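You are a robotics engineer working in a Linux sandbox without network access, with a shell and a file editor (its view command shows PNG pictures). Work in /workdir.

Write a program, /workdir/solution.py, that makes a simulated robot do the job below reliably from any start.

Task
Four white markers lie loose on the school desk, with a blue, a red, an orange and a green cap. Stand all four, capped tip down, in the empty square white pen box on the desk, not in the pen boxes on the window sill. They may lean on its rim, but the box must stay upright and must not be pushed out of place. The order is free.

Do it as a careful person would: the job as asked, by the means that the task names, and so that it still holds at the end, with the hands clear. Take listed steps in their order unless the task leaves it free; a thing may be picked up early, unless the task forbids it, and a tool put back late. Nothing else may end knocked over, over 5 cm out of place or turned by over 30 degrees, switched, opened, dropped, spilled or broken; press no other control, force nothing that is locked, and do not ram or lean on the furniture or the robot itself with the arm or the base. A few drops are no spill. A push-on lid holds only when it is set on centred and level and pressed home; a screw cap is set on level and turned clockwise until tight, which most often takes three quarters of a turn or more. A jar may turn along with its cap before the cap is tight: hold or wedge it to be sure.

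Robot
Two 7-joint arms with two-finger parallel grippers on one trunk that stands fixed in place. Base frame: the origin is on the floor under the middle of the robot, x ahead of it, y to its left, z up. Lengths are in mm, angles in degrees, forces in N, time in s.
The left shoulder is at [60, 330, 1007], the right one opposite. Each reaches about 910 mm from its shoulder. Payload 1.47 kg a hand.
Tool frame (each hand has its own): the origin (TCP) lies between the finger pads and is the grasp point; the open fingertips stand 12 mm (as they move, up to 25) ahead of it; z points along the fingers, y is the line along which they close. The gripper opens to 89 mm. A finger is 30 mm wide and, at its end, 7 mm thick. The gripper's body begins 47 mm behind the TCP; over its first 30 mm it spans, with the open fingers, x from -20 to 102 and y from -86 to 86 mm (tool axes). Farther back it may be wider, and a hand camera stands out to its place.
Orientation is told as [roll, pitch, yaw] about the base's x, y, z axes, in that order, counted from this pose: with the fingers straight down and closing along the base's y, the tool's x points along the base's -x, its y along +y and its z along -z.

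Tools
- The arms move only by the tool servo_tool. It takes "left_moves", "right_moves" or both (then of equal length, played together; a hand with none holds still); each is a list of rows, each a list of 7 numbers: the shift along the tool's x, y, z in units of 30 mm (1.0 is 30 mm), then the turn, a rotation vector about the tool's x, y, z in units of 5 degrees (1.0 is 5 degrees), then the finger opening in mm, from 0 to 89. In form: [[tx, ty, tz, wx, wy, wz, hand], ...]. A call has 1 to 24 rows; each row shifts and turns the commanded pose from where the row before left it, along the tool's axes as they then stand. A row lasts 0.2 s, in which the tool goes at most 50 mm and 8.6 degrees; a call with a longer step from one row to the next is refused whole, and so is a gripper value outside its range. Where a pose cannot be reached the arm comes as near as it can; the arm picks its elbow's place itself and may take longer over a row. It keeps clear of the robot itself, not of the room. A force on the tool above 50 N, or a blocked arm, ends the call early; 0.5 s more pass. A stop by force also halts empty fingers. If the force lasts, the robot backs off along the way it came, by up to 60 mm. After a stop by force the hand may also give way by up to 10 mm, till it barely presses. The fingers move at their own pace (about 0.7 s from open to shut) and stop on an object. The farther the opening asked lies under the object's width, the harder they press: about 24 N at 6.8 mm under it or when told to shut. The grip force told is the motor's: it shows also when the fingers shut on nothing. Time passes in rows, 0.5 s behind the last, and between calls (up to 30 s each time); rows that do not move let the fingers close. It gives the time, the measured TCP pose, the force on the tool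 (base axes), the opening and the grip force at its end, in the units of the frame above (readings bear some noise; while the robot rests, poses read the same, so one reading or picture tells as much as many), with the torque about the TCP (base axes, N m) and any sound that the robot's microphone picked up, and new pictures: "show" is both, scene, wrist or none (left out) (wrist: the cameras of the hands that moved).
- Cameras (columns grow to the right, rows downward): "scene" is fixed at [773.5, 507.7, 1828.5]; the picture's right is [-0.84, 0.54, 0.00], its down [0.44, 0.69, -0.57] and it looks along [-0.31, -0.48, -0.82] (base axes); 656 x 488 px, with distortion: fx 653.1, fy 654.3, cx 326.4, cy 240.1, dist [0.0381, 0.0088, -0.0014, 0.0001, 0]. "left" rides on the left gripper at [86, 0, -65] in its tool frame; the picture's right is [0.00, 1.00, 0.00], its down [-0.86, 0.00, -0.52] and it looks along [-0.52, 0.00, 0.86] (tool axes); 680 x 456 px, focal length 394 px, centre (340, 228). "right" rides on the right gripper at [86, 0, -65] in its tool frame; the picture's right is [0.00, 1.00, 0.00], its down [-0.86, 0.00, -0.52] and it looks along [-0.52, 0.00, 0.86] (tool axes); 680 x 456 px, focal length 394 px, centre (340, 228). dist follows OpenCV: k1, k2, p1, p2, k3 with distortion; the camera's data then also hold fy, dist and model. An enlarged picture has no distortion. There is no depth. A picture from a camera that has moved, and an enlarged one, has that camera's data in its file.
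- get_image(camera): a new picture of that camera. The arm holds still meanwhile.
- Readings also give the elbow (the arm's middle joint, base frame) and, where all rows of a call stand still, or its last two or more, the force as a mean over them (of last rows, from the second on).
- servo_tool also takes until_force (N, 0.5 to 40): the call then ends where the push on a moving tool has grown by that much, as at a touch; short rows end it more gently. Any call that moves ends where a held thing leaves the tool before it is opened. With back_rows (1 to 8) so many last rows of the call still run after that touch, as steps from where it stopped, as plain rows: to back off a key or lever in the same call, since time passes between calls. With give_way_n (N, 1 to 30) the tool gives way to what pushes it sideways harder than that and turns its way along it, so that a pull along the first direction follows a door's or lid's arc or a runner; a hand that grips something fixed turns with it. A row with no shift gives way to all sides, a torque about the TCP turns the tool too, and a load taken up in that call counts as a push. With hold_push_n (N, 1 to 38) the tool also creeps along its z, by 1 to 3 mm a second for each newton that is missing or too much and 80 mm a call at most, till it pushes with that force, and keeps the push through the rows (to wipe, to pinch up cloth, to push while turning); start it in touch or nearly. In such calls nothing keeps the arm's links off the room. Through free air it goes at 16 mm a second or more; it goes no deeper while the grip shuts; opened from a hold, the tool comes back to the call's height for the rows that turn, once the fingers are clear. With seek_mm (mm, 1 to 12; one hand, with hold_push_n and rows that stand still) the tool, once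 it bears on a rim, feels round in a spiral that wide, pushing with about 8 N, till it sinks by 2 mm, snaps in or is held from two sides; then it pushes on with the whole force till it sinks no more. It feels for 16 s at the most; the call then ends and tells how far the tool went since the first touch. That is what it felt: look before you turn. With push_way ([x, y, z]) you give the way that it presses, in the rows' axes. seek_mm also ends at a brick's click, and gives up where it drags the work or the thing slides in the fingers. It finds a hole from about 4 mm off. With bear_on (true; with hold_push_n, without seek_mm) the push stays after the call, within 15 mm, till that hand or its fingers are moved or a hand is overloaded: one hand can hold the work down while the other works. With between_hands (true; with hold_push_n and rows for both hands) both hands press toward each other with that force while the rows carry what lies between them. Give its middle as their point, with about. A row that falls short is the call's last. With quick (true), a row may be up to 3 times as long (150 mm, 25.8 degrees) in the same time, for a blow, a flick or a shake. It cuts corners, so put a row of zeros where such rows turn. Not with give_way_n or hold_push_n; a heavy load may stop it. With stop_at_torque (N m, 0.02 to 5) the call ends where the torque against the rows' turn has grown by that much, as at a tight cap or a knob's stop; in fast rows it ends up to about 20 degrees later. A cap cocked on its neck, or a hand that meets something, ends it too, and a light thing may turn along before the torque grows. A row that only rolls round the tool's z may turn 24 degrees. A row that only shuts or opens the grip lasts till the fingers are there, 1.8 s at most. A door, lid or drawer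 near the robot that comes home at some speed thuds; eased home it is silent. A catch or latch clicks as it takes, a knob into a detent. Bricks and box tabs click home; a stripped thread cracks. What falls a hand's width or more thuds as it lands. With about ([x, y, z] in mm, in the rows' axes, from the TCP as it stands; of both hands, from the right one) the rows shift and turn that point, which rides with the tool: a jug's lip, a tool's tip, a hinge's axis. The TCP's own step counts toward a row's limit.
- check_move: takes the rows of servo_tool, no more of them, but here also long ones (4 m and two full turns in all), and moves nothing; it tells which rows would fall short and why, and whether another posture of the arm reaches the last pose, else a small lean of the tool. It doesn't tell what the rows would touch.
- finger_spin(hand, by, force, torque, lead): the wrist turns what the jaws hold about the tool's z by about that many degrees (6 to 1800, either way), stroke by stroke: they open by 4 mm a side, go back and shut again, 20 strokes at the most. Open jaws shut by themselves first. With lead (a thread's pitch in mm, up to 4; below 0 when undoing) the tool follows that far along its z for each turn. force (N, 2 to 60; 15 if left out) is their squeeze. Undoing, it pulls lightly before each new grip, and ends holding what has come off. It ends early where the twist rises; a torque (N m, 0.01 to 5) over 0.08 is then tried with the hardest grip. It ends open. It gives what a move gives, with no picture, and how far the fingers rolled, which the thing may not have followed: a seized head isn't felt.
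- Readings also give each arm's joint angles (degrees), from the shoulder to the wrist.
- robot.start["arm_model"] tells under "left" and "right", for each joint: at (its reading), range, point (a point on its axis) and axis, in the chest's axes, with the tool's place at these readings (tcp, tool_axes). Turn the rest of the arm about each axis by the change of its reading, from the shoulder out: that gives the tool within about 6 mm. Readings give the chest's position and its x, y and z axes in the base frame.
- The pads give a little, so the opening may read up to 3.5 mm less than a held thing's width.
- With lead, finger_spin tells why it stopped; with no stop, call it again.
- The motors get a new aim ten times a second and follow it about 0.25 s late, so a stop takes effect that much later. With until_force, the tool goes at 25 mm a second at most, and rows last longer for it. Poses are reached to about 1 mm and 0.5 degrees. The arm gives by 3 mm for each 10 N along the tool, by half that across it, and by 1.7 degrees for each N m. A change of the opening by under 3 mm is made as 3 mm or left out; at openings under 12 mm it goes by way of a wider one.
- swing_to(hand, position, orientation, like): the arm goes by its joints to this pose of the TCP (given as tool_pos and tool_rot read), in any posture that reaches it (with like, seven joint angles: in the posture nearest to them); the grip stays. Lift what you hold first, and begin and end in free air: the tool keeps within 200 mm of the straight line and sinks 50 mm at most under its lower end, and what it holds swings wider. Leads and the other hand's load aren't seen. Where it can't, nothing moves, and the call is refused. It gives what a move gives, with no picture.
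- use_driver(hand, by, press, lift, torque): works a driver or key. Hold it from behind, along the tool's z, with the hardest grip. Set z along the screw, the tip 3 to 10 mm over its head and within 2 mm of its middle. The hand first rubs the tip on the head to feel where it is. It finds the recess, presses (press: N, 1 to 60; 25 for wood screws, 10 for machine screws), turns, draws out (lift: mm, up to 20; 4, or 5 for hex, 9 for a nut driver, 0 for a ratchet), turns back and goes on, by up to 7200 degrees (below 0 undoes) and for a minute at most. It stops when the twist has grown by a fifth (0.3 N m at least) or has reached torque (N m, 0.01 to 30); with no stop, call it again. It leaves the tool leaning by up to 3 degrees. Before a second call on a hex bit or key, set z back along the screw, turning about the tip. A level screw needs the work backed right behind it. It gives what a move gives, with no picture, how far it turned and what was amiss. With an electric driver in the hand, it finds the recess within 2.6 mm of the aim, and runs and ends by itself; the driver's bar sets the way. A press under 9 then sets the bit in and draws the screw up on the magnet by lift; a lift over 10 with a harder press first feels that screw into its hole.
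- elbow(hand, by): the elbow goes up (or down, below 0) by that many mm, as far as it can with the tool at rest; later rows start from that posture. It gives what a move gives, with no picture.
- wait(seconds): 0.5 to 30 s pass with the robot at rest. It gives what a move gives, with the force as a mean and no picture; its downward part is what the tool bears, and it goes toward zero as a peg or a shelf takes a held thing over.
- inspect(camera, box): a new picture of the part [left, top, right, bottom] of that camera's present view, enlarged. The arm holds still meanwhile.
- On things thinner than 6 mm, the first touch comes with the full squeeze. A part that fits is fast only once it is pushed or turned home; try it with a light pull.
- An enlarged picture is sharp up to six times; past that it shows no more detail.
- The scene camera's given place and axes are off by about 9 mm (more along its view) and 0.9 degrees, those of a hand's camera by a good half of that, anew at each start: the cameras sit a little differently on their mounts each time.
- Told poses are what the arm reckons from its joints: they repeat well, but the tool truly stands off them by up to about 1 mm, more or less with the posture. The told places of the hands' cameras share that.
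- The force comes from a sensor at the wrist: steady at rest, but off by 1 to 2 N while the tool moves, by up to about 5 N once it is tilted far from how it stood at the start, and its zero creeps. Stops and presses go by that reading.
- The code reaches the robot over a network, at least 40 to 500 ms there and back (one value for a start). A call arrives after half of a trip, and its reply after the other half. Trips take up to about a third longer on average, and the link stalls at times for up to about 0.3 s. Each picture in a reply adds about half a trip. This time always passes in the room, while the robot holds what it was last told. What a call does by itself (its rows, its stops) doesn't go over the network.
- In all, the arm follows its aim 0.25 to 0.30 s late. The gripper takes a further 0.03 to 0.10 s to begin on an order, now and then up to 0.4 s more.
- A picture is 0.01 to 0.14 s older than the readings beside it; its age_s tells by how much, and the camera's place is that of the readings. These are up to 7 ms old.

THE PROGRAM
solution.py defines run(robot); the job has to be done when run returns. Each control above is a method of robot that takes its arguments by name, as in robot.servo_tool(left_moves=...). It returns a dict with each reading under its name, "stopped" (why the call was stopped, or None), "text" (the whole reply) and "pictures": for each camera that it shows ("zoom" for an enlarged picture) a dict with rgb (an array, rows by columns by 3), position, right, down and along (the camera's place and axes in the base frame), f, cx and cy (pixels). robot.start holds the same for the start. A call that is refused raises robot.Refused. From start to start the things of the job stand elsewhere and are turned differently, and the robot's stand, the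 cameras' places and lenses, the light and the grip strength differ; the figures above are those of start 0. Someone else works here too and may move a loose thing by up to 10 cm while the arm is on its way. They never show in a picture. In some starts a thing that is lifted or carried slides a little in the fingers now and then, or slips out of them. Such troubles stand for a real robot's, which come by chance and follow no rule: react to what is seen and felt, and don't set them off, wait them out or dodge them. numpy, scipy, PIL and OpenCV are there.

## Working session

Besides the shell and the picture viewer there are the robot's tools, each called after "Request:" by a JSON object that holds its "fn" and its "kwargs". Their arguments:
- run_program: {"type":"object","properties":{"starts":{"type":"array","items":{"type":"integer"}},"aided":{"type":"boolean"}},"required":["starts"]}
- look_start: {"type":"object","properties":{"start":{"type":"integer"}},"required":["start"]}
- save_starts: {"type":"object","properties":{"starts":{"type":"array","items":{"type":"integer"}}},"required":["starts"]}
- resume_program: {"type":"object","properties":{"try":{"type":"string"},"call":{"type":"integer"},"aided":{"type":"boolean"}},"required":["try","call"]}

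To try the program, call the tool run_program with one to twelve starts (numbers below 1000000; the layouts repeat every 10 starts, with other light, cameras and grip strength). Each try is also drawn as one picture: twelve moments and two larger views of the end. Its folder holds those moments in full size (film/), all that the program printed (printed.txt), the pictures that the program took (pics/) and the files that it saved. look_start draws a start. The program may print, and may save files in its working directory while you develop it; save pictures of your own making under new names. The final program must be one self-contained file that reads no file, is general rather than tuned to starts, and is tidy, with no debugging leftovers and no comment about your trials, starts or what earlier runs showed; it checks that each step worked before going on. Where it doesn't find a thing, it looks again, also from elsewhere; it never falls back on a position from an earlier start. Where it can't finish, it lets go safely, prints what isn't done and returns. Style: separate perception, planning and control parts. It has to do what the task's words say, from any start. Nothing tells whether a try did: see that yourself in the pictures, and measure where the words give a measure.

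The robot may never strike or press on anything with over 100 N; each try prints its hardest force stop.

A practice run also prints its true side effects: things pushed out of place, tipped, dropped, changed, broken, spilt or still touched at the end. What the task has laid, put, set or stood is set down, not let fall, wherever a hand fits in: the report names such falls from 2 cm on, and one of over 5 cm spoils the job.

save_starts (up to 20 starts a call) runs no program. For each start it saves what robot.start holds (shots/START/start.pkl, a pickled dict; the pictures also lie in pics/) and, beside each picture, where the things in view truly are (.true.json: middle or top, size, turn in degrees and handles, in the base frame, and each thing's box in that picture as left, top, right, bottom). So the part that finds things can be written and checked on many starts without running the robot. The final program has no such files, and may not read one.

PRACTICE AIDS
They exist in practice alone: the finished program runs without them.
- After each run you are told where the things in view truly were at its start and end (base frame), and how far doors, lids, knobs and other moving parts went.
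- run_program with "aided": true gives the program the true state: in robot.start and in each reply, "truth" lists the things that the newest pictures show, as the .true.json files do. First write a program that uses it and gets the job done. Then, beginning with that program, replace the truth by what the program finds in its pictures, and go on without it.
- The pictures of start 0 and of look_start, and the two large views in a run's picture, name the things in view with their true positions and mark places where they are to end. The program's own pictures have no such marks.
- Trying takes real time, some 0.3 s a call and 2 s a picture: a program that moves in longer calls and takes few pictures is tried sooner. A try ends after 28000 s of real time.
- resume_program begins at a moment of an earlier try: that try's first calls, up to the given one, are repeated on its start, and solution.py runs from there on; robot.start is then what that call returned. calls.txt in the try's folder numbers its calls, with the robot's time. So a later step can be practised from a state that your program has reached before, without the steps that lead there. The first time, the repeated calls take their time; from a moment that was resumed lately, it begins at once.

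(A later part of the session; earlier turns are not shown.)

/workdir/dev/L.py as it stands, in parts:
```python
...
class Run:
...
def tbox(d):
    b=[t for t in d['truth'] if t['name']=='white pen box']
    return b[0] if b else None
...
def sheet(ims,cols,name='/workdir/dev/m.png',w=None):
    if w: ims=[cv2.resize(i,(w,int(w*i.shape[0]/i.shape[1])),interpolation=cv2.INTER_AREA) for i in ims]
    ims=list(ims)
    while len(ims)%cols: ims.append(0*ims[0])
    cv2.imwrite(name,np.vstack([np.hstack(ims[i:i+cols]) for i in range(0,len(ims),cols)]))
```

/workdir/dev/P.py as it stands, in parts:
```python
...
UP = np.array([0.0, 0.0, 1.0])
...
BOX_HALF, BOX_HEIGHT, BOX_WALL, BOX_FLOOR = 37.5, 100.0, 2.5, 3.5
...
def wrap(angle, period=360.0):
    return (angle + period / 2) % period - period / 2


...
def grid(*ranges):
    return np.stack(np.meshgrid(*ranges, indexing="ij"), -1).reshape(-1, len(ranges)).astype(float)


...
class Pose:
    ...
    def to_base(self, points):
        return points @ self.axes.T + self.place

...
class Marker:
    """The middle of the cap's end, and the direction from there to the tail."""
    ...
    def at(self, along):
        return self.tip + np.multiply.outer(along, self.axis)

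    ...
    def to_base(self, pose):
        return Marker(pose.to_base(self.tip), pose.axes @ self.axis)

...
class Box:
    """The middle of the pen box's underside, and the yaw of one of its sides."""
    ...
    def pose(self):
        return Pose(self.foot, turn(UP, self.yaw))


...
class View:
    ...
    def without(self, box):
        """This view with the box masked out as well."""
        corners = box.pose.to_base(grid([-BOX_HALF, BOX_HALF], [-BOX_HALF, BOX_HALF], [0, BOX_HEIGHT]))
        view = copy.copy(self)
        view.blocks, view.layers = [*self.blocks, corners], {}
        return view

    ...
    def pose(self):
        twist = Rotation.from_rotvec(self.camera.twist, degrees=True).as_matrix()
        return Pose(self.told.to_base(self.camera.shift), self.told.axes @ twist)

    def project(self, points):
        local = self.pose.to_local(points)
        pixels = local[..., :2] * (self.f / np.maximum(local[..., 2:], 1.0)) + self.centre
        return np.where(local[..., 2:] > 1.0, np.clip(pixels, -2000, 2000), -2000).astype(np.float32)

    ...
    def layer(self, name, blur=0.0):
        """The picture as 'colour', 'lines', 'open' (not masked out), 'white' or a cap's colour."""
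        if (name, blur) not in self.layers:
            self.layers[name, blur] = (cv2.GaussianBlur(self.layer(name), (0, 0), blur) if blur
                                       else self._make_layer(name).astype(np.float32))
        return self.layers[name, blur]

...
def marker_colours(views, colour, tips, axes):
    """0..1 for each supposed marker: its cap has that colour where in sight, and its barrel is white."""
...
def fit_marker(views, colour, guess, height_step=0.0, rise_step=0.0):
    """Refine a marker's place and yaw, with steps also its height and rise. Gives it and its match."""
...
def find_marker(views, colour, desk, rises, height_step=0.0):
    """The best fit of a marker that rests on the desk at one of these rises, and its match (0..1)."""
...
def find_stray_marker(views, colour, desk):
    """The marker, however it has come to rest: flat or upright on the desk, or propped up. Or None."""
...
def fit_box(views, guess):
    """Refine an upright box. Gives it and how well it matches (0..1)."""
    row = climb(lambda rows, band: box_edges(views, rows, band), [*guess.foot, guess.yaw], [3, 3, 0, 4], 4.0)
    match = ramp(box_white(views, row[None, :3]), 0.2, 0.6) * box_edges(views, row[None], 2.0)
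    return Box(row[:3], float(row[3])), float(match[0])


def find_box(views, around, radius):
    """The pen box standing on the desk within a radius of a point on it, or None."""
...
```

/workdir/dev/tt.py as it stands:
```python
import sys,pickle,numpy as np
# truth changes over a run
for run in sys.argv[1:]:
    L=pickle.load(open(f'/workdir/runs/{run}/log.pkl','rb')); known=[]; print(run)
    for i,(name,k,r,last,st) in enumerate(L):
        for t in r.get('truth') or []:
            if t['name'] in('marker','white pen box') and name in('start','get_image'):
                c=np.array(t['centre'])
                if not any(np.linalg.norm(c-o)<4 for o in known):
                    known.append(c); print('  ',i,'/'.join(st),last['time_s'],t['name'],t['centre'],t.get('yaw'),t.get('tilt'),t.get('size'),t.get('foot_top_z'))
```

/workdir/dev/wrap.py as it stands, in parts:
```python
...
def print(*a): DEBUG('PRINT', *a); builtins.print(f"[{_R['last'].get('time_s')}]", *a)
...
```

```bash
cd /workdir; for s in 23 24 25; do echo == $s; grep -nE "^(PLAN|PRINT|held|slot|seat|REFUSED)" runs/009_start$s/trace.txt | sed -e 's/Marker(tip=array/M/g; s/np.int64//g' | cut -c1-190 | head -48; done; python3 dev/tt.py 009_start23 009_start24 009_start25 | cut -c1-150
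```

```text
== 23
31:PLAN blue left M([582.25596173,  70.02255875, 728.47029019]), axis=array([0.05560368, 0.99845292, 0.        ])) M([120.        ,   0.        ,  19.26929841]), axis=array([-1., -0., -0.]))
49:held 0.54 [118.7   0.   18. ] [-1.   -0.    0.02]
50:slot [11. 11. 27. 27.] [(-3), (10), (-16), (20), (-30)] []
55:seat True 0.3
70:PLAN red right M([492.92418727,  63.30734061, 728.47029019]), axis=array([ 0.98210966, -0.18830987,  0.        ])) M([120.        ,   0.        ,  19.26929841]), axis=array([-1., -0., -0.
73:PRINT Looking again: the pen box does not stand where it was seen.
94:PLAN red right M([493.12600042,  63.27473075, 728.47029019]), axis=array([ 0.98141846, -0.19187967,  0.        ])) M([120.        ,   0.        ,  19.26929841]), axis=array([-1., -0., -0.
112:held 0.57 [118.    0.   15.6] [-1.   -0.    0.05]
113:slot [11. 11. 27. 27.] [(-10), (-20)] [([13.0, -19.0], [32.0, -16.0])]
118:seat True 2.2
135:PLAN orange left M([493.68262901,  -3.72817698, 728.47029019]), axis=array([ 0.97699908, -0.21324354,  0.        ])) M([120.        ,   0.        ,  19.26929841]), axis=array([-1., -0., 
138:PRINT Looking again: the pen box does not stand where it was seen.
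158:PLAN orange left M([493.97986344,  -3.32071936, 728.47029019]), axis=array([ 0.97582149, -0.21856904,  0.        ])) M([120.        ,   0.        ,  19.26929841]), axis=array([-1., -0., 
176:held 0.53 [119.1   0.   18.6] [-1.   -0.    0.01]
177:slot [  3. -21.  29. -24.] [(-3), (10), (-16), (20)] [([-29.0, 5.0], [-34.0, 4.0]), ([-24.0, 18.0], [-12.0, 29.0])]
182:seat True 0.1
197:PLAN green right M([ 498.24926257, -163.94050259,  728.47029019]), axis=array([0.9422768 , 0.33483492, 0.        ])) M([69.        ,  0.        , 19.26929841]), axis=array([-1., -0., -0.
200:PRINT Looking again: the pen box does not stand where it was seen.
220:PLAN green right M([ 498.14031333, -163.91614766,  728.47029019]), axis=array([0.9422768 , 0.33483492, 0.        ])) M([69.        ,  0.        , 19.26929841]), axis=array([-1., -0., -0.
242:PLAN green left M([493.87902587,  -3.65490006, 728.47029019]), axis=array([ 0.97699908, -0.21324354,  0.        ])) M([120.        ,   0.        ,  19.26929841]), axis=array([-1., -0., -
260:held 0.57 [120.1   0.   18.4] [-1.   -0.    0.02]
261:slot [  3. -21.  29. -24.] [(20)] [([-27.0, 3.0], [-26.0, 4.0]), ([-16.0, 19.0], [-16.0, 17.0]), ([-35.0, -20.0], [-14.0, -24.0])]
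265:seat True 127.9
269:held 0.59 [120.    0.   18.6] [-1.   -0.    0.01]
270:slot [11. 11. 27. 27.] [(-30)] [([-27.0, 3.0], [-26.0, 4.0]), ([-16.0, 19.0], [-16.0, 17.0]), ([-35.0, -20.0], [-14.0, -24.0])]
271:PRINT Looking again: the box is out of reach as the marker is held.
296:PLAN green left M([493.19652266,  -5.37414326, 728.47029019]), axis=array([ 0.97699908, -0.21324354,  0.        ])) M([120.        ,   0.        ,  19.26929841]), axis=array([-1., -0., -
304:PRINT Looking again: the green marker is no longer under the hand.
325:PLAN green right M([543.66853727,  21.11985921, 728.47029019]), axis=array([ 0.97889712, -0.20435368,  0.        ])) M([69.        ,  0.        , 19.26929841]), axis=array([-1., -0., -0.
347:PLAN green left M([493.87902587,  -3.65490006, 728.47029019]), axis=array([ 0.97699908, -0.21324354,  0.        ])) M([120.        ,   0.        ,  19.26929841]), axis=array([-1., -0., -
365:held 0.58 [119.4   0.   19.1] [-1.   -0.    0.01]
366:slot [  3. -21.  29. -24.] [(20)] [([-27.0, 3.0], [-26.0, 4.0]), ([-16.0, 19.0], [-16.0, 17.0]), ([-35.0, -20.0], [-14.0, -24.0])]
371:seat True 27.7
375:held 0.56 [119.7   0.   19.1] [-1.   -0.    0.01]
376:slot [11. 11. 27. 27.] [(-30)] [([-27.0, 3.0], [-26.0, 4.0]), ([-16.0, 19.0], [-16.0, 17.0]), ([-35.0, -20.0], [-14.0, -24.0])]
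377:PRINT Looking again: the box is out of reach as the marker is held.
402:PLAN green left M([493.98519514,  -5.25097948, 728.47029019]), axis=array([ 0.97621724, -0.21679459,  0.        ])) M([120.        ,   0.        ,  19.26929841]), axis=array([-1., -0., -
420:held 0.57 [120.    0.   18.7] [-1.   -0.    0.01]
421:slot [  3. -21.  29. -24.] [(20)] [([-27.0, 3.0], [-26.0, 4.0]), ([-16.0, 19.0], [-16.0, 17.0]), ([-35.0, -20.0], [-14.0, -24.0])]
426:seat True 27.3
430:held 0.52 [121.1   0.   17. ] [-1.   -0.    0.03]
431:slot [11. 11. 27. 27.] [(-30)] [([-27.0, 3.0], [-26.0, 4.0]), ([-16.0, 19.0], [-16.0, 17.0]), ([-35.0, -20.0], [-14.0, -24.0])]
432:PRINT Looking again: the box is out of reach as the marker is held.
457:PLAN green left M([493.04130785,  -6.37156184, 728.47029019]), axis=array([ 0.97582149, -0.21856904,  0.        ])) M([120.        ,   0.        ,  19.26929841]), axis=array([-1., -0., -
475:held 0.57 [119.2   0.   19. ] [-1.   -0.    0.01]
476:slot [  3. -21.  29. -24.] [(20)] [([-27.0, 3.0], [-26.0, 4.0]), ([-16.0, 19.0], [-16.0, 17.0]), ([-35.0, -20.0], [-14.0, -24.0])]
481:seat True 28.0
485:held 0.57 [119.8   0.   18.7] [-1.   -0.    0.02]
== 24
29:PLAN orange right M([493.62247465,  -1.03347557, 727.35350266]), axis=array([ 0.97699908, -0.21324354,  0.        ])) M([120.        ,   0.        ,  19.26929841]), axis=array([-1., -0., 
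47:held 0.6 [119.4   0.   20.5] [-1.   -0.    0.01]
48:slot [11. 11. 27. 27.] [(3), (-10), (16), (-20), (30)] []
53:seat True -0.2
70:PLAN red left M([492.79918937,  66.00671326, 727.35350266]), axis=array([ 0.9824504 , -0.18652404,  0.        ])) M([120.        ,   0.        ,  19.26929841]), axis=array([-1., -0., -0.]
88:held 0.53 [117.2   0.   19.7] [-1. -0.  0.]
89:slot [  3. -21.  29. -24.] [(-3), (10), (-16), (20), (-30)] [([9.0, 12.0], [33.0, 32.0])]
94:seat True 2.7
109:PLAN blue left M([582.09440258,  73.79947126, 727.35350266]), axis=array([0.05560368, 0.99845292, 0.        ])) M([120.        ,   0.        ,  19.26929841]), axis=array([-1., -0., -0.])
117:PRINT Looking again: the blue marker is no longer under the hand.
137:PLAN blue left M([574.85212709,  -6.28049572, 727.35350266]), axis=array([0.05560368, 0.99845292, 0.        ])) M([120.        ,   0.        ,  19.26929841]), axis=array([-1., -0., -0.])
155:held 0.52 [119.1   0.   19.3] [-1.   -0.    0.01]
156:slot [-21.   3. -24.  29.] [(-3), (10), (-16), (20), (-30)] [([9.0, -23.0], [34.0, -27.0]), ([16.0, 10.0], [39.0, 25.0])]
161:seat True 2.4
176:PLAN green right M([ 498.77962775, -163.20722354,  727.35350266]), axis=array([0.94105308, 0.33825892, 0.        ])) M([120.        ,   0.        ,  19.26929841]), axis=array([-1., -0., 
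179:PRINT Looking again: the pen box does not stand where it was seen.
196:REFUSED swing_to it found no way there; nothing moved
197:PRINT Looking again: the left hand cannot reach a view of the box.
215:PLAN green right M([ 499.04687429, -163.09252773,  727.35350266]), axis=array([0.94043656, 0.33996924, 0.        ])) M([120.        ,   0.        ,  19.26929841]), axis=array([-1., -0., 
233:held 0.61 [119.7   0.   18.9] [-1.   -0.    0.02]
234:slot [-21.   3. -24.  29.] [(-20)] [([-28.0, -15.0], [-6.0, -26.0]), ([-16.0, 15.0], [12.0, 24.0]), ([-36.0, -17.0], [-20.0, -24.0])]
239:seat True 27.7
243:held 0.58 [120.3   0.   18.5] [-1.   -0.    0.02]
244:slot [  3. -21.  29. -24.] [(16)] [([-28.0, -15.0], [-6.0, -26.0]), ([-16.0, 15.0], [12.0, 24.0]), ([-36.0, -17.0], [-20.0, -24.0])]
245:PRINT Looking again: the box is out of reach as the marker is held.
270:PLAN green right M([ 499.86879736, -162.84957789,  727.35350266]), axis=array([0.93919418, 0.34338651, 0.        ])) M([120.        ,   0.        ,  19.26929841]), axis=array([-1., -0., 
288:held 0.63 [119.7   0.   20.9] [-1. -0.  0.]
289:slot [-21.   3. -24.  29.] [(-20)] [([-28.0, -15.0], [-6.0, -26.0]), ([-16.0, 15.0], [12.0, 24.0]), ([-36.0, -17.0], [-20.0, -24.0])]
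294:seat True 27.6
298:held 0.61 [118.3   0.   18.8] [-1.   -0.    0.03]
299:slot [  3. -21.  29. -24.] [(30)] [([-28.0, -15.0], [-6.0, -26.0]), ([-16.0, 15.0], [12.0, 24.0]), ([-36.0, -17.0], [-20.0, -24.0])]
300:PRINT Looking again: the box is out of reach as the marker is held.
325:PLAN green right M([ 501.66746463, -162.32866048,  727.35350266]), axis=array([0.93793938, 0.34679924, 0.        ])) M([120.        ,   0.        ,  19.26929841]), axis=array([-1., -0., 
343:held 0.66 [119.4   0.   20.1] [-1. -0.  0.]
344:slot [-21.   3. -24.  29.] [(-20)] [([-28.0, -15.0], [-6.0, -26.0]), ([-16.0, 15.0], [12.0, 24.0]), ([-36.0, -17.0], [-20.0, -24.0])]
349:seat True 27.8
353:held 0.66 [120.    0.   19.6] [-1.   -0.    0.01]
354:slot [  3. -21.  29. -24.] [(30)] [([-28.0, -15.0], [-6.0, -26.0]), ([-16.0, 15.0], [12.0, 24.0]), ([-36.0, -17.0], [-20.0, -24.0])]
355:PRINT Looking again: the box is out of reach as the marker is held.
380:PLAN green right M([ 502.42603642, -161.49649247,  727.35350266]), axis=array([0.93667219, 0.35020738, 0.        ])) M([120.        ,   0.        ,  19.26929841]), axis=array([-1., -0., 
398:held 0.67 [121.2   0.   17.3] [-1.   -0.    0.03]
399:slot [-21.   3. -24.  29.] [(-10)] [([-28.0, -15.0], [-6.0, -26.0]), ([-16.0, 15.0], [12.0, 24.0]), ([-36.0, -17.0], [-20.0, -24.0])]
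404:seat True 25.9
408:held 0.62 [120.9   0.   21.3] [-1.   -0.    0.01]
409:slot [  3. -21.  29. -24.] [(30)] [([-28.0, -15.0], [-6.0, -26.0]), ([-16.0, 15.0], [12.0, 24.0]), ([-36.0, -17.0], [-20.0, -24.0])]
410:PRINT Looking again: the box is out of reach as the marker is held.
435:PLAN green right M([ 502.97657872, -161.23996334,  727.35350266]), axis=array([0.93436004, 0.35633034, 0.        ])) M([120.        ,   0.        ,  19.26929841]), axis=array([-1., -0., 
453:held 0.67 [120.3   0.   17.9] [-1.   -0.    0.02]
== 25
29:PLAN red left M([543.75929789,  17.18451327, 726.38906327]), axis=array([ 0.98106799, -0.19366362,  0.        ])) M([120.        ,   0.        ,  19.26929841]), axis=array([-1., -0., -0.]
44:PRINT Looking again: the marker is no longer between the fingers.
93:PLAN blue left M([632.45804623,  24.4566571 , 726.38906327]), axis=array([0.05995971, 0.9982008 , 0.        ])) M([120.        ,   0.        ,  19.26929841]), axis=array([-1., -0., -0.]))
109:PRINT Looking again: the marker is no longer between the fingers.
159:PLAN blue left M([640.73797263, 137.81230862, 718.28906327]), axis=array([6.123234e-17, 0.000000e+00, 1.000000e+00])) M([ 60.        ,   0.        , 118.79234686]), axis=array([-0.5     
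176:held 0.65 [ 60.4   0.  115.1] [-0.49 -0.   -0.87]
177:slot [ 11. -11.  27. -27.] [(-3), (10), (-16), (20), (-30)] []
182:seat True 3.2
185:PRINT Looking again: the left hand did not get where it should: out of reach.
235:PLAN orange right M([544.24397011, -50.3511345 , 726.38906327]), axis=array([ 0.97660977, -0.21501942,  0.        ])) M([120.        ,   0.        ,  19.26929841]), axis=array([-1., -0.,
253:held 0.58 [117.3   0.   18.5] [-1.   -0.    0.03]
254:slot [ 3. 21. 29. 24.] [(3), (-10), (16), (-20), (30)] [([11.0, -11.0], [27.0, -27.0])]
259:seat True 2.4
274:PLAN green right M([ 548.43652355, -211.45147287,  726.38906327]), axis=array([0.94348807, 0.3314065 , 0.        ])) M([120.        ,   0.        ,  19.26929841]), axis=array([-1., -0., 
277:PRINT Looking again: the pen box does not stand where it was seen.
327:PLAN green right M([ 547.56818705, -210.87240494,  726.38906327]), axis=array([0.94408902, 0.32969065, 0.        ])) M([120.        ,   0.        ,  19.26929841]), axis=array([-1., -0., 
330:PRINT Looking again: the pen box does not stand where it was seen.
380:PLAN green right M([ 547.43877135, -210.88499708,  726.38906327]), axis=array([0.94348807, 0.3314065 , 0.        ])) M([120.        ,   0.        ,  19.26929841]), axis=array([-1., -0., 
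383:PRINT Looking again: the pen box does not stand where it was seen.
427:PLAN green right M([ 547.56748936, -211.05033359,  726.38906327]), axis=array([0.94348807, 0.3314065 , 0.        ])) M([120.        ,   0.        ,  19.26929841]), axis=array([-1., -0., 
430:PRINT Looking again: the pen box does not stand where it was seen.
450:PLAN green right M([ 547.41742545, -210.34084084,  726.38906327]), axis=array([0.94408902, 0.32969065, 0.        ])) M([120.        ,   0.        ,  19.26929841]), axis=array([-1., -0., 
468:held 0.64 [120.9   0.   21.3] [-1.   -0.   -0.01]
469:slot [-21.  -3. -24. -29.] [(-20)] [([10.0, 31.0], [20.0, 3.0]), ([18.0, -25.0], [-48.0, 30.0]), ([27.0, -30.0], [-29.0, 26.0])]
474:seat True 0.9
490:PRINT Looking again: the green marker is not seen standing in the box.
534:PRINT Not done: these markers are not seen standing in the pen box: green.
009_start23
   0  0.0 marker [587.0, 135.0, 728.0] -4.0 90 [16.0, 16.0, 129.0] [720.0, 736.0]
   0  0.0 white pen box [723.0, 50.0, 770.0] -43.0 0 [75.0, 75.0, 100.0] [720.0, 820.0]
   0  0.0 marker [557.0, 52.0, 728.0] -6.0 90 [16.0, 16.0, 129.0] [720.0, 736.0]
   0  0.0 marker [557.0, -16.0, 728.0] -6.0 90 [16.0, 16.0, 129.0] [720.0, 736.0]
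   0  0.0 marker [559.0, -142.0, 728.0] 9.0 90 [16.0, 16.0, 129.0] [720.0, 736.0]
   43 next_marker/insert/aim/view 84.4 marker [733.0, 49.0, 940.0] -3.0 180 [16.0, 16.0, 129.0] [875.0, 1004.0]
   54 next_marker/confirm_standing/views_from/view 107.4 marker [754.0, 51.0, 789.0] -3.0 168 [16.0, 16.0, 129.0] [724.0, 854.0]
   110 next_marker/confirm_standing/views_from/view 244.9 marker [767.0, 51.0, 789.0] 1.0 173 [16.0, 16.0, 129.0] [724.0, 854.0]
   110 next_marker/confirm_standing/views_from/view 244.9 white pen box [733.0, 50.0, 770.0] -44.0 0 [75.0, 75.0, 100.0] [720.0, 820.0]
   110 next_marker/confirm_standing/views_from/view 244.9 marker [742.0, 48.0, 788.0] -9.0 180 [16.0, 16.0, 129.0] [724.0, 853.0]
   152 next_marker/insert/aim/view 330.7 marker [725.0, 38.0, 941.0] -3.0 180 [16.0, 16.0, 129.0] [876.0, 1006.0]
   163 next_marker/confirm_standing/views_from/view 354.4 marker [758.0, 51.0, 788.0] 1.0 180 [16.0, 16.0, 129.0] [724.0, 853.0]
   163 next_marker/confirm_standing/views_from/view 354.4 marker [731.0, 22.0, 789.0] -1.0 166 [16.0, 16.0, 129.0] [723.0, 854.0]
   260 next_marker/grasp/close_up/view 564.1 marker [607.0, 9.0, 728.0] 79.0 90 [16.0, 16.0, 129.0] [720.0, 736.0]
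   309 next_marker/grasp/close_up/view 664.4 marker [557.0, -20.0, 728.0] -177.0 90 [16.0, 16.0, 129.0] [720.0, 737.0]
   319 next_marker/insert/aim/view 686.6 marker [732.0, 14.0, 789.0] 3.0 171 [16.0, 16.0, 129.0] [723.0, 854.0]
   364 next_marker/insert/aim/view 776.3 marker [759.0, 47.0, 788.0] 4.0 180 [16.0, 16.0, 129.0] [724.0, 853.0]
   364 next_marker/insert/aim/view 776.3 white pen box [734.0, 45.0, 770.0] -41.0 0 [75.0, 75.0, 100.0] [720.0, 820.0]
   364 next_marker/insert/aim/view 776.3 marker [743.0, 44.0, 788.0] -6.0 180 [16.0, 16.0, 129.0] [724.0, 853.0]
   402 next_marker/insert/aim/view 852.9 marker [726.0, 34.0, 941.0] 21.0 180 [16.0, 16.0, 129.0] [876.0, 1005.0]
   409 next_marker/insert/aim/view 867.2 marker [734.0, 10.0, 789.0] 5.0 170 [16.0, 16.0, 129.0] [723.0, 854.0]
   488 next_marker/grasp/close_up/view 1019.0 marker [556.0, -25.0, 728.0] -88.0 90 [16.0, 16.0, 129.0] [720.0, 736.0]
   491 next_marker/insert/aim/view 1027.4 marker [727.0, 30.0, 940.0] 20.0 180 [16.0, 16.0, 129.0] [876.0, 1005.0]
   498 next_marker/insert/aim/view 1041.1 white pen box [734.0, 41.0, 770.0] -39.0 0 [75.0, 75.0, 100.0] [720.0, 820.0]
   498 next_marker/insert/aim/view 1041.1 marker [743.0, 40.0, 788.0] -5.0 180 [16.0, 16.0, 129.0] [724.0, 853.0]
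   543 next_marker/insert/aim/view 1132.2 marker [760.0, 42.0, 788.0] 7.0 180 [16.0, 16.0, 129.0] [724.0, 853.0]
   543 next_marker/insert/aim/view 1132.2 marker [735.0, 5.0, 789.0] 8.0 170 [16.0, 16.0, 129.0] [723.0, 854.0]
009_start24
   0  0.0 marker [587.0, 135.0, 728.0] -4.0 90 [16.0, 16.0, 129.0] [720.0, 736.0]
   0  0.0 white pen box [714.0, 15.0, 770.0] -133.0 0 [75.0, 75.0, 100.0] [720.0, 820.0]
   0  0.0 marker [557.0, 52.0, 728.0] -6.0 90 [16.0, 16.0, 129.0] [720.0, 736.0]
   0  0.0 marker [557.0, -16.0, 728.0] -6.0 90 [16.0, 16.0, 129.0] [720.0, 736.0]
   0  0.0 marker [559.0, -142.0, 728.0] 9.0 90 [16.0, 16.0, 129.0] [720.0, 736.0]
   41 next_marker/insert/aim/view 92.3 marker [724.0, 17.0, 940.0] 4.0 180 [16.0, 16.0, 129.0] [876.0, 1005.0]
   54 next_marker/confirm_standing/views_from/view 129.2 marker [744.0, 17.0, 789.0] 4.0 166 [16.0, 16.0, 129.0] [724.0, 853.0]
   75 next_marker/insert/aim/view 168.0 marker [707.0, 6.0, 939.0] -3.0 180 [16.0, 16.0, 129.0] [875.0, 1004.0]
   86 next_marker/confirm_standing/views_from/view 191.5 marker [715.0, -12.0, 788.0] -2.0 165 [16.0, 16.0, 129.0] [723.0, 854.0]
   99 next_marker/grasp/close_up/view 222.6 marker [579.0, 56.0, 728.0] -179.0 90 [16.0, 16.0, 129.0] [720.0, 736.0]
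   131 next_marker/insert/aim/view 283.9 marker [708.0, 26.0, 939.0] -4.0 180 [16.0, 16.0, 129.0] [874.0, 1003.0]
   142 next_marker/confirm_standing/views_from/view 306.8 marker [711.0, 45.0, 789.0] -4.0 168 [16.0, 16.0, 129.0] [723.0, 854.0]
   205 next_marker/insert/aim/view 434.9 marker [713.0, 51.0, 789.0] 1.0 171 [16.0, 16.0, 129.0] [723.0, 854.0]
   205 next_marker/insert/aim/view 434.9 marker [715.0, -8.0, 788.0] -3.0 165 [16.0, 16.0, 129.0] [723.0, 854.0]
   243 next_marker/insert/aim/view 513.8 marker [709.0, 30.0, 940.0] -10.0 180 [16.0, 16.0, 129.0] [876.0, 1005.0]
   250 next_marker/insert/aim/view 528.6 marker [714.0, 56.0, 789.0] -2.0 171 [16.0, 16.0, 129.0] [723.0, 854.0]
   250 next_marker/insert/aim/view 528.6 white pen box [716.0, 23.0, 770.0] -137.0 0 [75.0, 75.0, 100.0] [720.0, 820.0]
   250 next_marker/insert/aim/view 528.6 marker [714.0, -3.0, 788.0] -6.0 165 [16.0, 16.0, 129.0] [723.0, 854.0]
   250 next_marker/insert/aim/view 528.6 marker [746.0, 23.0, 789.0] 0.0 166 [16.0, 16.0, 129.0] [724.0, 853.0]
   288 next_marker/insert/aim/view 604.4 marker [710.0, 35.0, 939.0] -11.0 180 [16.0, 16.0, 129.0] [875.0, 1004.0]
   295 next_marker/insert/aim/view 618.4 marker [716.0, 61.0, 789.0] -5.0 170 [16.0, 16.0, 129.0] [723.0, 854.0]
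   295 next_marker/insert/aim/view 618.4 white pen box [717.0, 28.0, 770.0] -139.0 0 [75.0, 75.0, 100.0] [720.0, 820.0]
   295 next_marker/insert/aim/view 618.4 marker [713.0, 1.0, 788.0] -8.0 165 [16.0, 16.0, 129.0] [723.0, 854.0]
   295 next_marker/insert/aim/view 618.4 marker [747.0, 27.0, 789.0] -3.0 166 [16.0, 16.0, 129.0] [724.0, 853.0]
   330 next_marker/grasp/close_up/view 683.1 marker [561.0, -138.0, 728.0] -107.0 90 [16.0, 16.0, 129.0] [720.0, 736.0]
   333 next_marker/insert/aim/view 691.7 marker [711.0, 40.0, 939.0] -20.0 180 [16.0, 16.0, 129.0] [874.0, 1003.0]
   340 next_marker/insert/aim/view 706.1 marker [718.0, 65.0, 789.0] -6.0 170 [16.0, 16.0, 129.0] [723.0, 854.0]
   340 next_marker/insert/aim/view 706.1 white pen box [717.0, 33.0, 770.0] -141.0 0 [75.0, 75.0, 100.0] [720.0, 820.0]
   340 next_marker/insert/aim/view 706.1 marker [713.0, 7.0, 788.0] -10.0 165 [16.0, 16.0, 129.0] [723.0, 854.0]
   340 next_marker/insert/aim/view 706.1 marker [747.0, 31.0, 789.0] -5.0 166 [16.0, 16.0, 129.0] [724.0, 853.0]
   378 next_marker/insert/aim/view 790.4 marker [712.0, 45.0, 939.0] -19.0 180 [16.0, 16.0, 129.0] [875.0, 1004.0]
   385 next_marker/insert/aim/view 804.8 marker [719.0, 71.0, 789.0] -8.0 171 [16.0, 16.0, 129.0] [723.0, 854.0]
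   385 next_marker/insert/aim/view 804.8 white pen box [718.0, 39.0, 770.0] -142.0 0 [75.0, 75.0, 100.0] [720.0, 820.0]
   385 next_marker/insert/aim/view 804.8 marker [712.0, 13.0, 788.0] -11.0 165 [16.0, 16.0, 129.0] [723.0, 854.0]
   385 next_marker/insert/aim/view 804.8 marker [747.0, 36.0, 789.0] -6.0 166 [16.0, 16.0, 129.0] [724.0, 853.0]
   423 next_marker/insert/aim/view 887.3 marker [711.0, 53.0, 939.0] -20.0 180 [16.0, 16.0, 129.0] [874.0, 1004.0]
   430 next_marker/insert/aim/view 901.5 marker [722.0, 77.0, 789.0] -10.0 171 [16.0, 16.0, 129.0] [723.0, 854.0]
   430 next_marker/insert/aim/view 901.5 white pen box [718.0, 44.0, 770.0] -145.0 0 [75.0, 75.0, 100.0] [720.0, 820.0]
   430 next_marker/insert/aim/view 901.5 marker [712.0, 19.0, 788.0] -14.0 165 [16.0, 16.0, 129.0] [723.0, 854.0]
   430 next_marker/insert/aim/view 901.5 marker [748.0, 40.0, 789.0] -9.0 166 [16.0, 16.0, 129.0] [724.0, 853.0]
   468 next_marker/insert/aim/view 980.9 marker [714.0, 57.0, 939.0] -20.0 180 [16.0, 16.0, 129.0] [875.0, 1004.0]
   475 next_marker/insert/aim/view 995.5 marker [723.0, 83.0, 789.0] -10.0 171 [16.0, 16.0, 129.0] [723.0, 854.0]
   475 next_marker/insert/aim/view 995.5 white pen box [719.0, 50.0, 770.0] -146.0 0 [75.0, 75.0, 100.0] [720.0, 820.0]
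   475 next_marker/insert/aim/view 995.5 marker [713.0, 25.0, 788.0] -15.0 165 [16.0, 16.0, 129.0] [723.0, 854.0]
   475 next_marker/insert/aim/view 995.5 marker [748.0, 46.0, 789.0] -10.0 166 [16.0, 16.0, 129.0] [724.0, 853.0]
   510 next_marker/grasp/close_up/view 1065.1 marker [563.0, -134.0, 728.0] 124.0 90 [16.0, 16.0, 129.0] [720.0, 736.0]
   513 next_marker/insert/aim/view 1074.1 marker [715.0, 65.0, 938.0] -20.0 180 [16.0, 16.0, 129.0] [873.0, 1003.0]
   520 next_marker/insert/aim/view 1088.1 marker [725.0, 88.0, 789.0] -13.0 170 [16.0, 16.0, 129.0] [723.0, 854.0]
   520 next_marker/insert/aim/view 1088.1 white pen box [721.0, 55.0, 770.0] -148.0 0 [75.0, 75.0, 100.0] [720.0, 820.0]
   520 next_marker/insert/aim/view 1088.1 marker [713.0, 30.0, 788.0] -17.0 165 [16.0, 16.0, 129.0] [723.0, 854.0]
   520 next_marker/insert/aim/view 1088.1 marker [750.0, 50.0, 789.0] -12.0 166 [16.0, 16.0, 129.0] [724.0, 853.0]
   578 next_marker/insert/aim/view 1229.2 marker [715.0, 71.0, 938.0] -29.0 180 [16.0, 16.0, 129.0] [874.0, 1003.0]
   585 next_marker/insert/aim/view 1243.2 marker [718.0, 69.0, 935.0] -29.0 179 [16.0, 16.0, 129.0] [871.0, 1000.0]
009_start25
   0  0.0 marker [637.0, 85.0, 728.0] -4.0 90 [16.0, 16.0, 129.0] [720.0, 736.0]
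   0  0.0 white pen box [741.0, -4.0, 770.0] 130.0 0 [75.0, 75.0, 100.0] [720.0, 820.0]
   0  0.0 marker [607.0, 2.0, 728.0] -6.0 90 [16.0, 16.0, 129.0] [720.0, 736.0]
   0  0.0 marker [607.0, -66.0, 728.0] -6.0 90 [16.0, 16.0, 129.0] [720.0, 736.0]
   0  0.0 marker [609.0, -192.0, 728.0] 9.0 90 [16.0, 16.0, 129.0] [720.0, 736.0]
   44 look_again/survey/views_from/view 84.8 marker [601.0, 5.0, 784.0] -3.0 180 [16.0, 16.0, 129.0] [720.0, 849.0]
   104 look_again/survey/views_from/view 224.8 marker [639.0, 135.0, 784.0] -3.0 180 [16.0, 16.0, 129.0] [720.0, 849.0]
   104 look_again/survey/views_from/view 224.8 marker [514.0, 154.0, 8.0] 152.0 90 [16.0, 16.0, 129.0] [-3.0, 19.0]
   160 next_marker/insert/aim/view 360.7 marker [749.0, -2.0, 940.0] -18.0 180 [16.0, 16.0, 129.0] [876.0, 1005.0]
   172 look_again/survey/views_from/view 386.3 marker [772.0, -6.0, 789.0] -17.0 167 [16.0, 16.0, 129.0] [724.0, 853.0]
   229 next_marker/insert/aim/view 521.6 marker [735.0, 10.0, 941.0] 3.0 180 [16.0, 16.0, 129.0] [876.0, 1005.0]
   240 next_marker/confirm_standing/views_from/view 545.7 marker [742.0, 26.0, 789.0] 2.0 167 [16.0, 16.0, 129.0] [723.0, 854.0]
   429 next_marker/insert/aim/view 938.1 marker [734.0, -10.0, 938.0] -19.0 180 [16.0, 16.0, 129.0] [873.0, 1002.0]
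   440 next_marker/confirm_standing/views_from/view 960.7 marker [736.0, -32.0, 788.0] -19.0 164 [16.0, 16.0, 129.0] [723.0, 853.0]
```

```bash
cd /workdir/dev; cat > b1.py <<'EOF'
from L import *
import sys
# box fits per view group against the truth
def groups(R):
    G=[];cur=[]
    for d in R.D:
        st=d['st']
        if d['i']==0 or st.startswith('look_round') or 'close_up' in st: continue
        kind='over' if 'confirm_standing' in st else 'survey' if 'survey' in st else 'side' if st.endswith('grasp/view') else 'aim' if 'aim' in st else 'other'
        if G and G[-1][0]==kind and d['i']-G[-1][1][-1]['i']<(12 if kind in('over','survey') else 2): G[-1][1].append(d)
        else: G.append((kind,[d]))
    return G
def truebox(R,i):
    b=None
    for d in R.D:
        if d['i']<=i and tbox(d): b=tbox(d)
    return Box(np.array([*b['centre'][:2],720.]),wrap(b['yaw'],90))
if __name__=='__main__':
  for run in sys.argv[1:]:
    R=Run(run); t=truebox(R,0)
    print(run,'first',(R.scene.box.foot-t.foot).round(1),round(wrap(R.scene.box.yaw-t.yaw,90),1))
    for kind,ds in groups(R)[:14]:
        if kind=='aim': ds=ds[:1]
        t=truebox(R,ds[-1]['i']); V=[d['v'] for d in ds]
        t.foot[2]=R.scene.desk
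        b=find_box(V,t.foot,130); lb,lm=fit_box(V,t)
        print('  ',ds[0]['i'],kind,len(V),'global',None if b is None else ((b.foot-t.foot)[:2].round(1),round(wrap(b.yaw-t.yaw,90),1),round(fit_box(V,b)[1],2)),'local',(lb.foot-t.foot)[:2].round(1),round(wrap(lb.yaw-t.yaw,90),1),round(lm,2))
EOF
python3 b1.py 009_start23 009_start24 009_start25
```

```text
009_start23 first [-0.3 -1.2  0.3] 0.0
   32 side 1 global (array([-0.1,  0.6]), -1.3, 0.58) local [-0.4  0.4] -1.0 0.58
   43 aim 1 global (array([0.1, 0.6]), -1.3, 0.56) local [0.  0.6] -1.3 0.56
   54 over 2 global (array([25. , 30.8]), 9.3, 0.45) local [ 0.2 -0.8] 0.5 0.29
   64 side 1 global (array([ 0.2, -2. ]), 0.3, 0.66) local [ 0.4 -2.2] 0.3 0.66
   70 survey 4 global (array([-0.4, -1.5]), 0.0, 0.64) local [-0.4 -1.5] 0.0 0.64
   86 side 1 global (array([ 0. , -1.8]), 0.5, 0.67) local [ 0.2 -1.9] 0.5 0.67
   97 aim 1 global (array([ 0.2, -2. ]), 0.5, 0.67) local [ 0.  -1.9] 0.5 0.67
   110 over 2 global (array([ 29.5, -29.5]), -1.8, 0.51) local [ 0.4 -0.8] 0.0 0.11
   120 side 1 global (array([-0.1,  1. ]), 0.0, 0.54) local [0.  0.9] 0.0 0.54
   125 survey 4 global (array([-0.2, -0.6]), 0.8, 0.64) local [-0.4 -0.8] 0.5 0.64
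   141 side 1 global (array([-0.1,  0.8]), -0.3, 0.57) local [-0.1  0.8] -0.3 0.57
   152 aim 1 global (array([-0.1,  0.5]), -0.2, 0.57) local [-0.2  0.5] -0.2 0.57
   163 over 2 global (array([ 24.2, -23.6]), -0.5, 0.4) local [ 0.1 -0.4] 0.8 0.23
   173 side 1 global (array([ 0.2, -0.9]), -0.3, 0.63) local [ 0.4 -1.1] 1.0 0.63
009_start24 first [ 0.4  1.9 -0.8] 0.5
   30 side 1 global (array([-0.2,  1.8]), 1.3, 0.64) local [-0.4  1.6] 1.3 0.64
   41 aim 1 global (array([-0.4,  1.6]), 1.2, 0.63) local [-0.4  1.6] 1.0 0.63
   54 over 2 global (array([-0.8,  1. ]), -0.3, 0.61) local [-0.5  1.1] 0.0 0.62
   64 side 1 global (array([0.5, 4.4]), -1.0, 0.56) local [0.4 4.2] -0.7 0.56
   75 aim 1 global (array([0.6, 4.1]), -0.5, 0.56) local [0.8 4.1] -0.5 0.56
   86 over 2 global (array([-0.1,  5.9]), 7.3, 0.41) local [0.8 2.6] 0.7 0.42
   96 side 1 global (array([1. , 4.2]), -0.5, 0.54) local [0.9 4.1] -0.8 0.54
   104 survey 4 global (array([0.8, 2.2]), 0.2, 0.57) local [0.8 2.2] 0.3 0.57
   120 side 1 global (array([0.8, 4.1]), -0.8, 0.54) local [0.8 4.1] -0.8 0.54
   131 aim 1 global (array([0.8, 3.9]), -1.0, 0.55) local [0.8 3.9] -1.0 0.55
   142 over 2 global (array([ 15.5, -11.4]), -1.0, 0.46) local [0.2 3. ] 2.0 0.14
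   152 side 1 global (array([-0.9,  2.2]), 1.3, 0.61) local [-1.   2.2] 1.3 0.61
   157 survey 8 global (array([0.6, 2.8]), 1.0, 0.57) local [0.6 2.8] 1.0 0.57
   187 side 1 global (array([-0.9,  1.8]), 0.7, 0.55) local [-0.9  1.9] 0.7 0.55
009_start25 first [ 0.4  1.9 -1.7] 0.0
   30 side 1 global (array([0.2, 3.4]), -0.5, 0.69) local [0.4 3.4] -0.5 0.69
   44 survey 8 global (array([0.8, 1.8]), 0.5, 0.73) local [0.8 1.9] 0.5 0.73
   68 other 1 global (array([-0.8,  2.9]), -0.5, 0.69) local [-0.8  3. ] -0.5 0.69
   70 other 1 global (array([12. ,  5.4]), -19.5, 0.45) local [-0.9  3.1] 0.5 0.5
   73 over 4 global (array([-0.5,  2.5]), 0.3, 0.54) local [-0.4  2.6] 0.2 0.53
   89 side 1 global (array([0. , 3.9]), -0.2, 0.69) local [0.2 4. ] -0.3 0.69
   104 survey 8 global (array([0.9, 2. ]), 0.2, 0.73) local [1.1 1.9] 0.5 0.73
   128 other 1 global (array([-0.5,  2.5]), -0.5, 0.56) local [-0.4  2.6] -0.3 0.56
   130 other 1 global (array([10.1,  4.6]), 24.5, 0.43) local [-1.1  3.2] 0.5 0.49
   133 over 4 global (array([-0.9,  3. ]), 0.2, 0.6) local [-0.8  3. ] 0.2 0.6
   150 side 1 global (array([0.5, 4.1]), -0.2, 0.69) local [0.4 4.1] -0.3 0.69
   160 aim 1 global (array([0.2, 4. ]), -0.3, 0.69) local [0.4 3.9] -0.2 0.69
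   172 survey 8 global (array([1.2, 2.1]), 0.0, 0.71) local [1.1 2.1] 0.0 0.71
   196 other 1 global (array([-0.8,  3.1]), 0.0, 0.57) local [-0.8  3. ] 0.0 0.57
```

```bash
cd /workdir/dev; cat > b2.py <<'EOF'
from b1 import *
def dbox(im,v,b,col):
    c=b.pose.to_base(grid([-BOX_HALF,BOX_HALF],[-BOX_HALF,BOX_HALF],[0,BOX_HEIGHT])); p=v.project(c)
    for i,j in itertools.combinations(range(8),2):
        if bin(i^j).count('1')==1: cv2.line(im,tuple((p[i]*16).astype(int).tolist()),tuple((p[j]*16).astype(int).tolist()),col,1,cv2.LINE_AA,4)
if __name__=='__main__':
  ims=[]
  for run,ids in (('009_start23',(54,56,110,112)),('009_start24',(142,144))):
    R=Run(run)
    for i in ids:
        d=R.at(i); im=bgr(d['v']); t=truebox(R,i)
        c=d['v'].project(t.foot+UP*50).astype(int); x0=np.clip(c[0]-150,0,380); y0=np.clip(c[1]-150,0,156)
        w=(d['v'].layer('white')*255).astype(np.uint8)
        ims.append(np.vstack([im[y0:y0+300,x0:x0+300],np.dstack([w]*3)[y0:y0+300,x0:x0+300]]))
  sheet(ims,6)
EOF
python3 b2.py
```

```text
(no output)
```

View /workdir/dev/m.png

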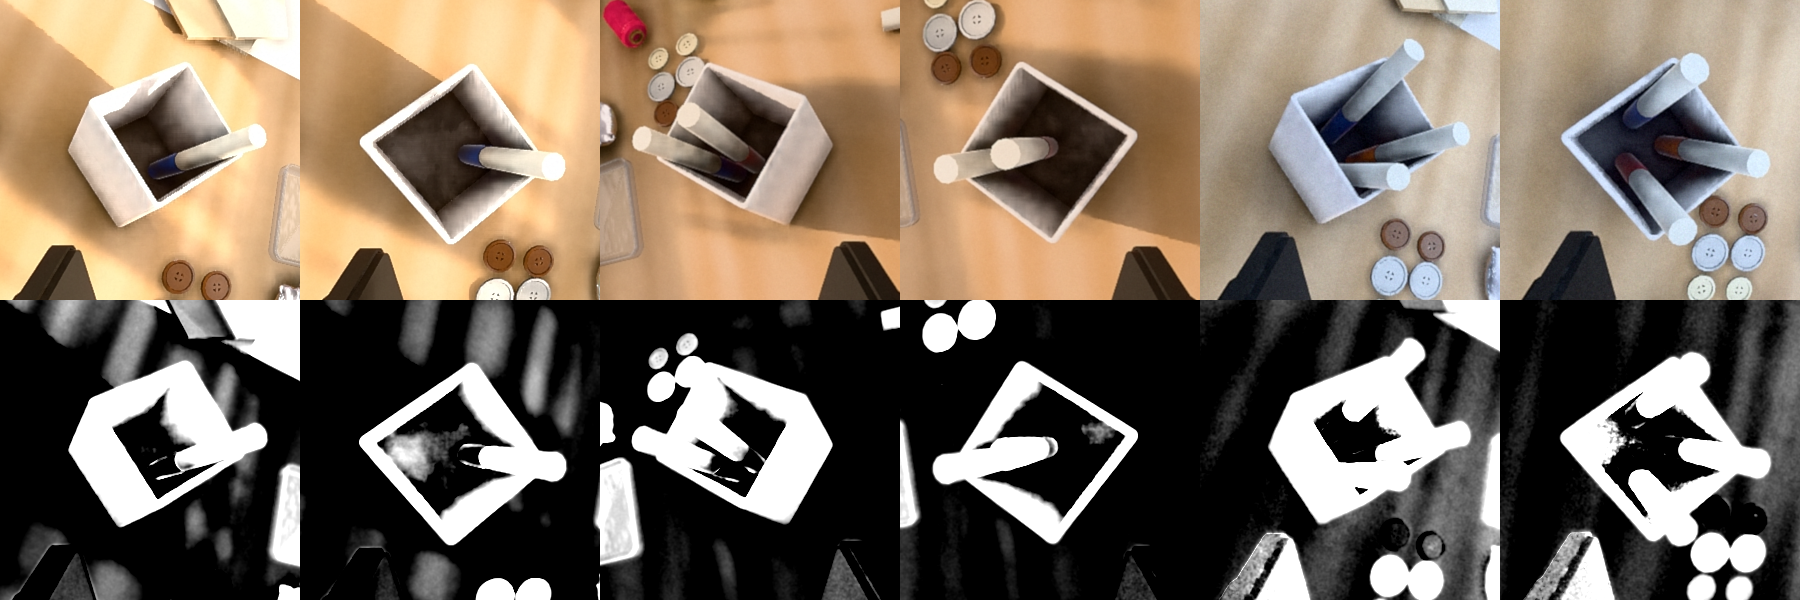

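```bash
cd /workdir/dev; cat > b3.py <<'EOF'
from b1 import *
R=Run('009_start25')
ds=[d for d in R.D if 44<=d['i']<=70]
print([(d['i'],d['cam']) for d in ds], R.scene.desk)
ims=[]
for col,p,dd in (('red',[601,5,R.scene.desk],ds),('blue',[639,135,R.scene.desk],[d for d in R.D if 104<=d['i']<=130])):
    m=Marker(np.array(p,float),UP)
    V=[d['v'].without(R.scene.box) for d in dd]
    for n in (4,8,10):
        f,mm=fit_marker(V[:n],col,m); print(col,n,f.tip.round(1),round(mm,2),np.round(marker_colours(V[:n],col,f.tip[None],f.axis[None]),2).ravel(), find_marker(V[:n],col,R.scene.desk,(90,)), find_stray_marker(V[:n],col,R.scene.desk))
    for d in dd[:8]:
        im=bgr(d['v']); c=d['v'].project(m.middle).astype(int); x0=np.clip(c[0]-100,0,480); y0=np.clip(c[1]-100,0,256)
        ims.append(im[y0:y0+200,x0:x0+200])
sheet(ims,8)
EOF
python3 b3.py; sed -n 96,112p ../runs/009_start25/trace.txt | cut -c1-170
```

```text
[(44, 'left'), (46, 'left'), (50, 'right'), (52, 'right'), (56, 'left'), (58, 'left'), (62, 'right'), (64, 'right'), (68, 'left'), (70, 'left')] 718.3104397720898
red 4 [601.6   7.2 718.3] 0.28 [0.42 1.  ] (Marker(tip=array([601.30908403,   7.05600552, 718.31043977]), axis=array([6.123234e-17, 0.000000e+00, 1.000000e+00])), 0.27185086458236263) None
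red 8 [601.6   6.9 718.3] 0.35 [0.52 1.  ] (Marker(tip=array([601.52602594,   7.01306702, 718.31043977]), axis=array([6.123234e-17, 0.000000e+00, 1.000000e+00])), 0.34521892032605783) Marker(tip=array([601.52602594,   7.01306702, 718.31043977]), axis=array([6.123234e-17, 0.000000e+00, 1.000000e+00]))
red 10 [601.4   6.9 718.3] 0.3 [0.47 0.99] (Marker(tip=array([601.40102594,   6.76306702, 718.31043977]), axis=array([6.123234e-17, 0.000000e+00, 1.000000e+00])), 0.2953529486897779) None
blue 4 [640.8 138.2 718.3] 0.61 [0.96 1.  ] (Marker(tip=array([640.7760176 , 138.12222628, 718.31043977]), axis=array([6.123234e-17, 0.000000e+00, 1.000000e+00])), 0.6087632961995604) Marker(tip=array([640.7760176 , 138.12222628, 718.31043977]), axis=array([6.123234e-17, 0.000000e+00, 1.000000e+00]))
blue 8 [640.9 138.  718.3] 0.59 [0.96 0.98] (Marker(tip=array([640.79226217, 137.8400869 , 718.31043977]), axis=array([6.123234e-17, 0.000000e+00, 1.000000e+00])), 0.5882951644493274) Marker(tip=array([640.79226217, 137.8400869 , 718.31043977]), axis=array([6.123234e-17, 0.000000e+00, 1.000000e+00]))
blue 10 [640.6 137.8 718.3] 0.54 [0.89 0.98] (Marker(tip=array([640.54226217, 137.8400869 , 718.31043977]), axis=array([6.123234e-17, 0.000000e+00, 1.000000e+00])), 0.5455003142799332) Marker(tip=array([640.54226217, 137.8400869 , 718.31043977]), axis=array([6.123234e-17, 0.000000e+00, 1.000000e+00]))
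90 next_marker/grasp/close_up/view get_i left
close_up 0.78 1.2
91 next_marker/grasp/move servo left t199.2 p[638.5, 144.3, 769.9] r[-0.3, 0.2, 86.8] q[-29, 68, 68, 89, -66, 70, -42] g35.6 F[0.1, -0.1, 0.3] 
92 next_marker/grasp/close_up/view get_i left
close_up 0.77 0.8
93 next_marker/grasp/feel servo left t201.5 p[638.6, 145.1, 749.7] r[0.0, -0.3, 86.8] q[-28, 70, 67, 88, -68, 70, -41] g35.6 F[-0.1, -0.3, 0.3] 
94 next_marker/grasp/feel servo left t203.7 p[638.9, 144.3, 744.6] r[-0.1, -0.3, 86.7] q[-28, 70, 67, 88, -68, 69, -41] g36.0 F[-0.2, -0.4, 1.2] stopped in row 5 (left ha
95 next_marker/grasp/move servo left t205.0 p[638.0, 144.1, 747.1] r[0.3, 0.0, 86.7] q[-28, 70, 67, 88, -67, 69, -42] g35.6 F[0.1, 0.1, 0.4] 
96 next_marker/grasp/set_fingers servo left t206.7 p[638.2, 144.1, 747.1] r[0.3, 0.0, 86.7] q[-28, 70, 67, 88, -67, 69, -42] g16.0 F[0.3, 0.3, 0.3] 
97 next_marker/grasp/close_up/view get_i left
close_up 0.48 2.0
98 next_marker/move servo left t212.9 p[618.5, 118.3, 863.7] r[-130.8, -89.7, 142.9] q[8, 36, 30, 128, -137, 89, -25] g16.0 F[-1.2, -1.0, 1.2] 
99 next_marker/move servo left t215.5 p[619.0, 136.0, 987.9] r[-129.5, -89.8, 126.8] q[-1, 8, 28, 137, -152, 59, -20] g0.0 F[-0.6, -0.7, 1.3] stopped in row 8 (left hand)
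PRINT Looking again: the marker is no longer between the fingers.
100 let_go/park/move servo left t219.6 p[399.9, 239.2, 1067.1] r[-0.3, -0.1, -3.0] q[34, -26, -15, 124, -6, 81, -162] g26.0 F[0.3, -0.1, 0.5] 
101 let_go/park/move servo right t222.5 p[400.1, -240.5, 1066.5] r[0.0, -0.3, -7.6] q[80, -41, -45, 123, -28, 89, -129] g88.8 F[-0.3, -0.1, 0.0] 
102 look_again/survey/views_from/reaches check left every row is in reach
```

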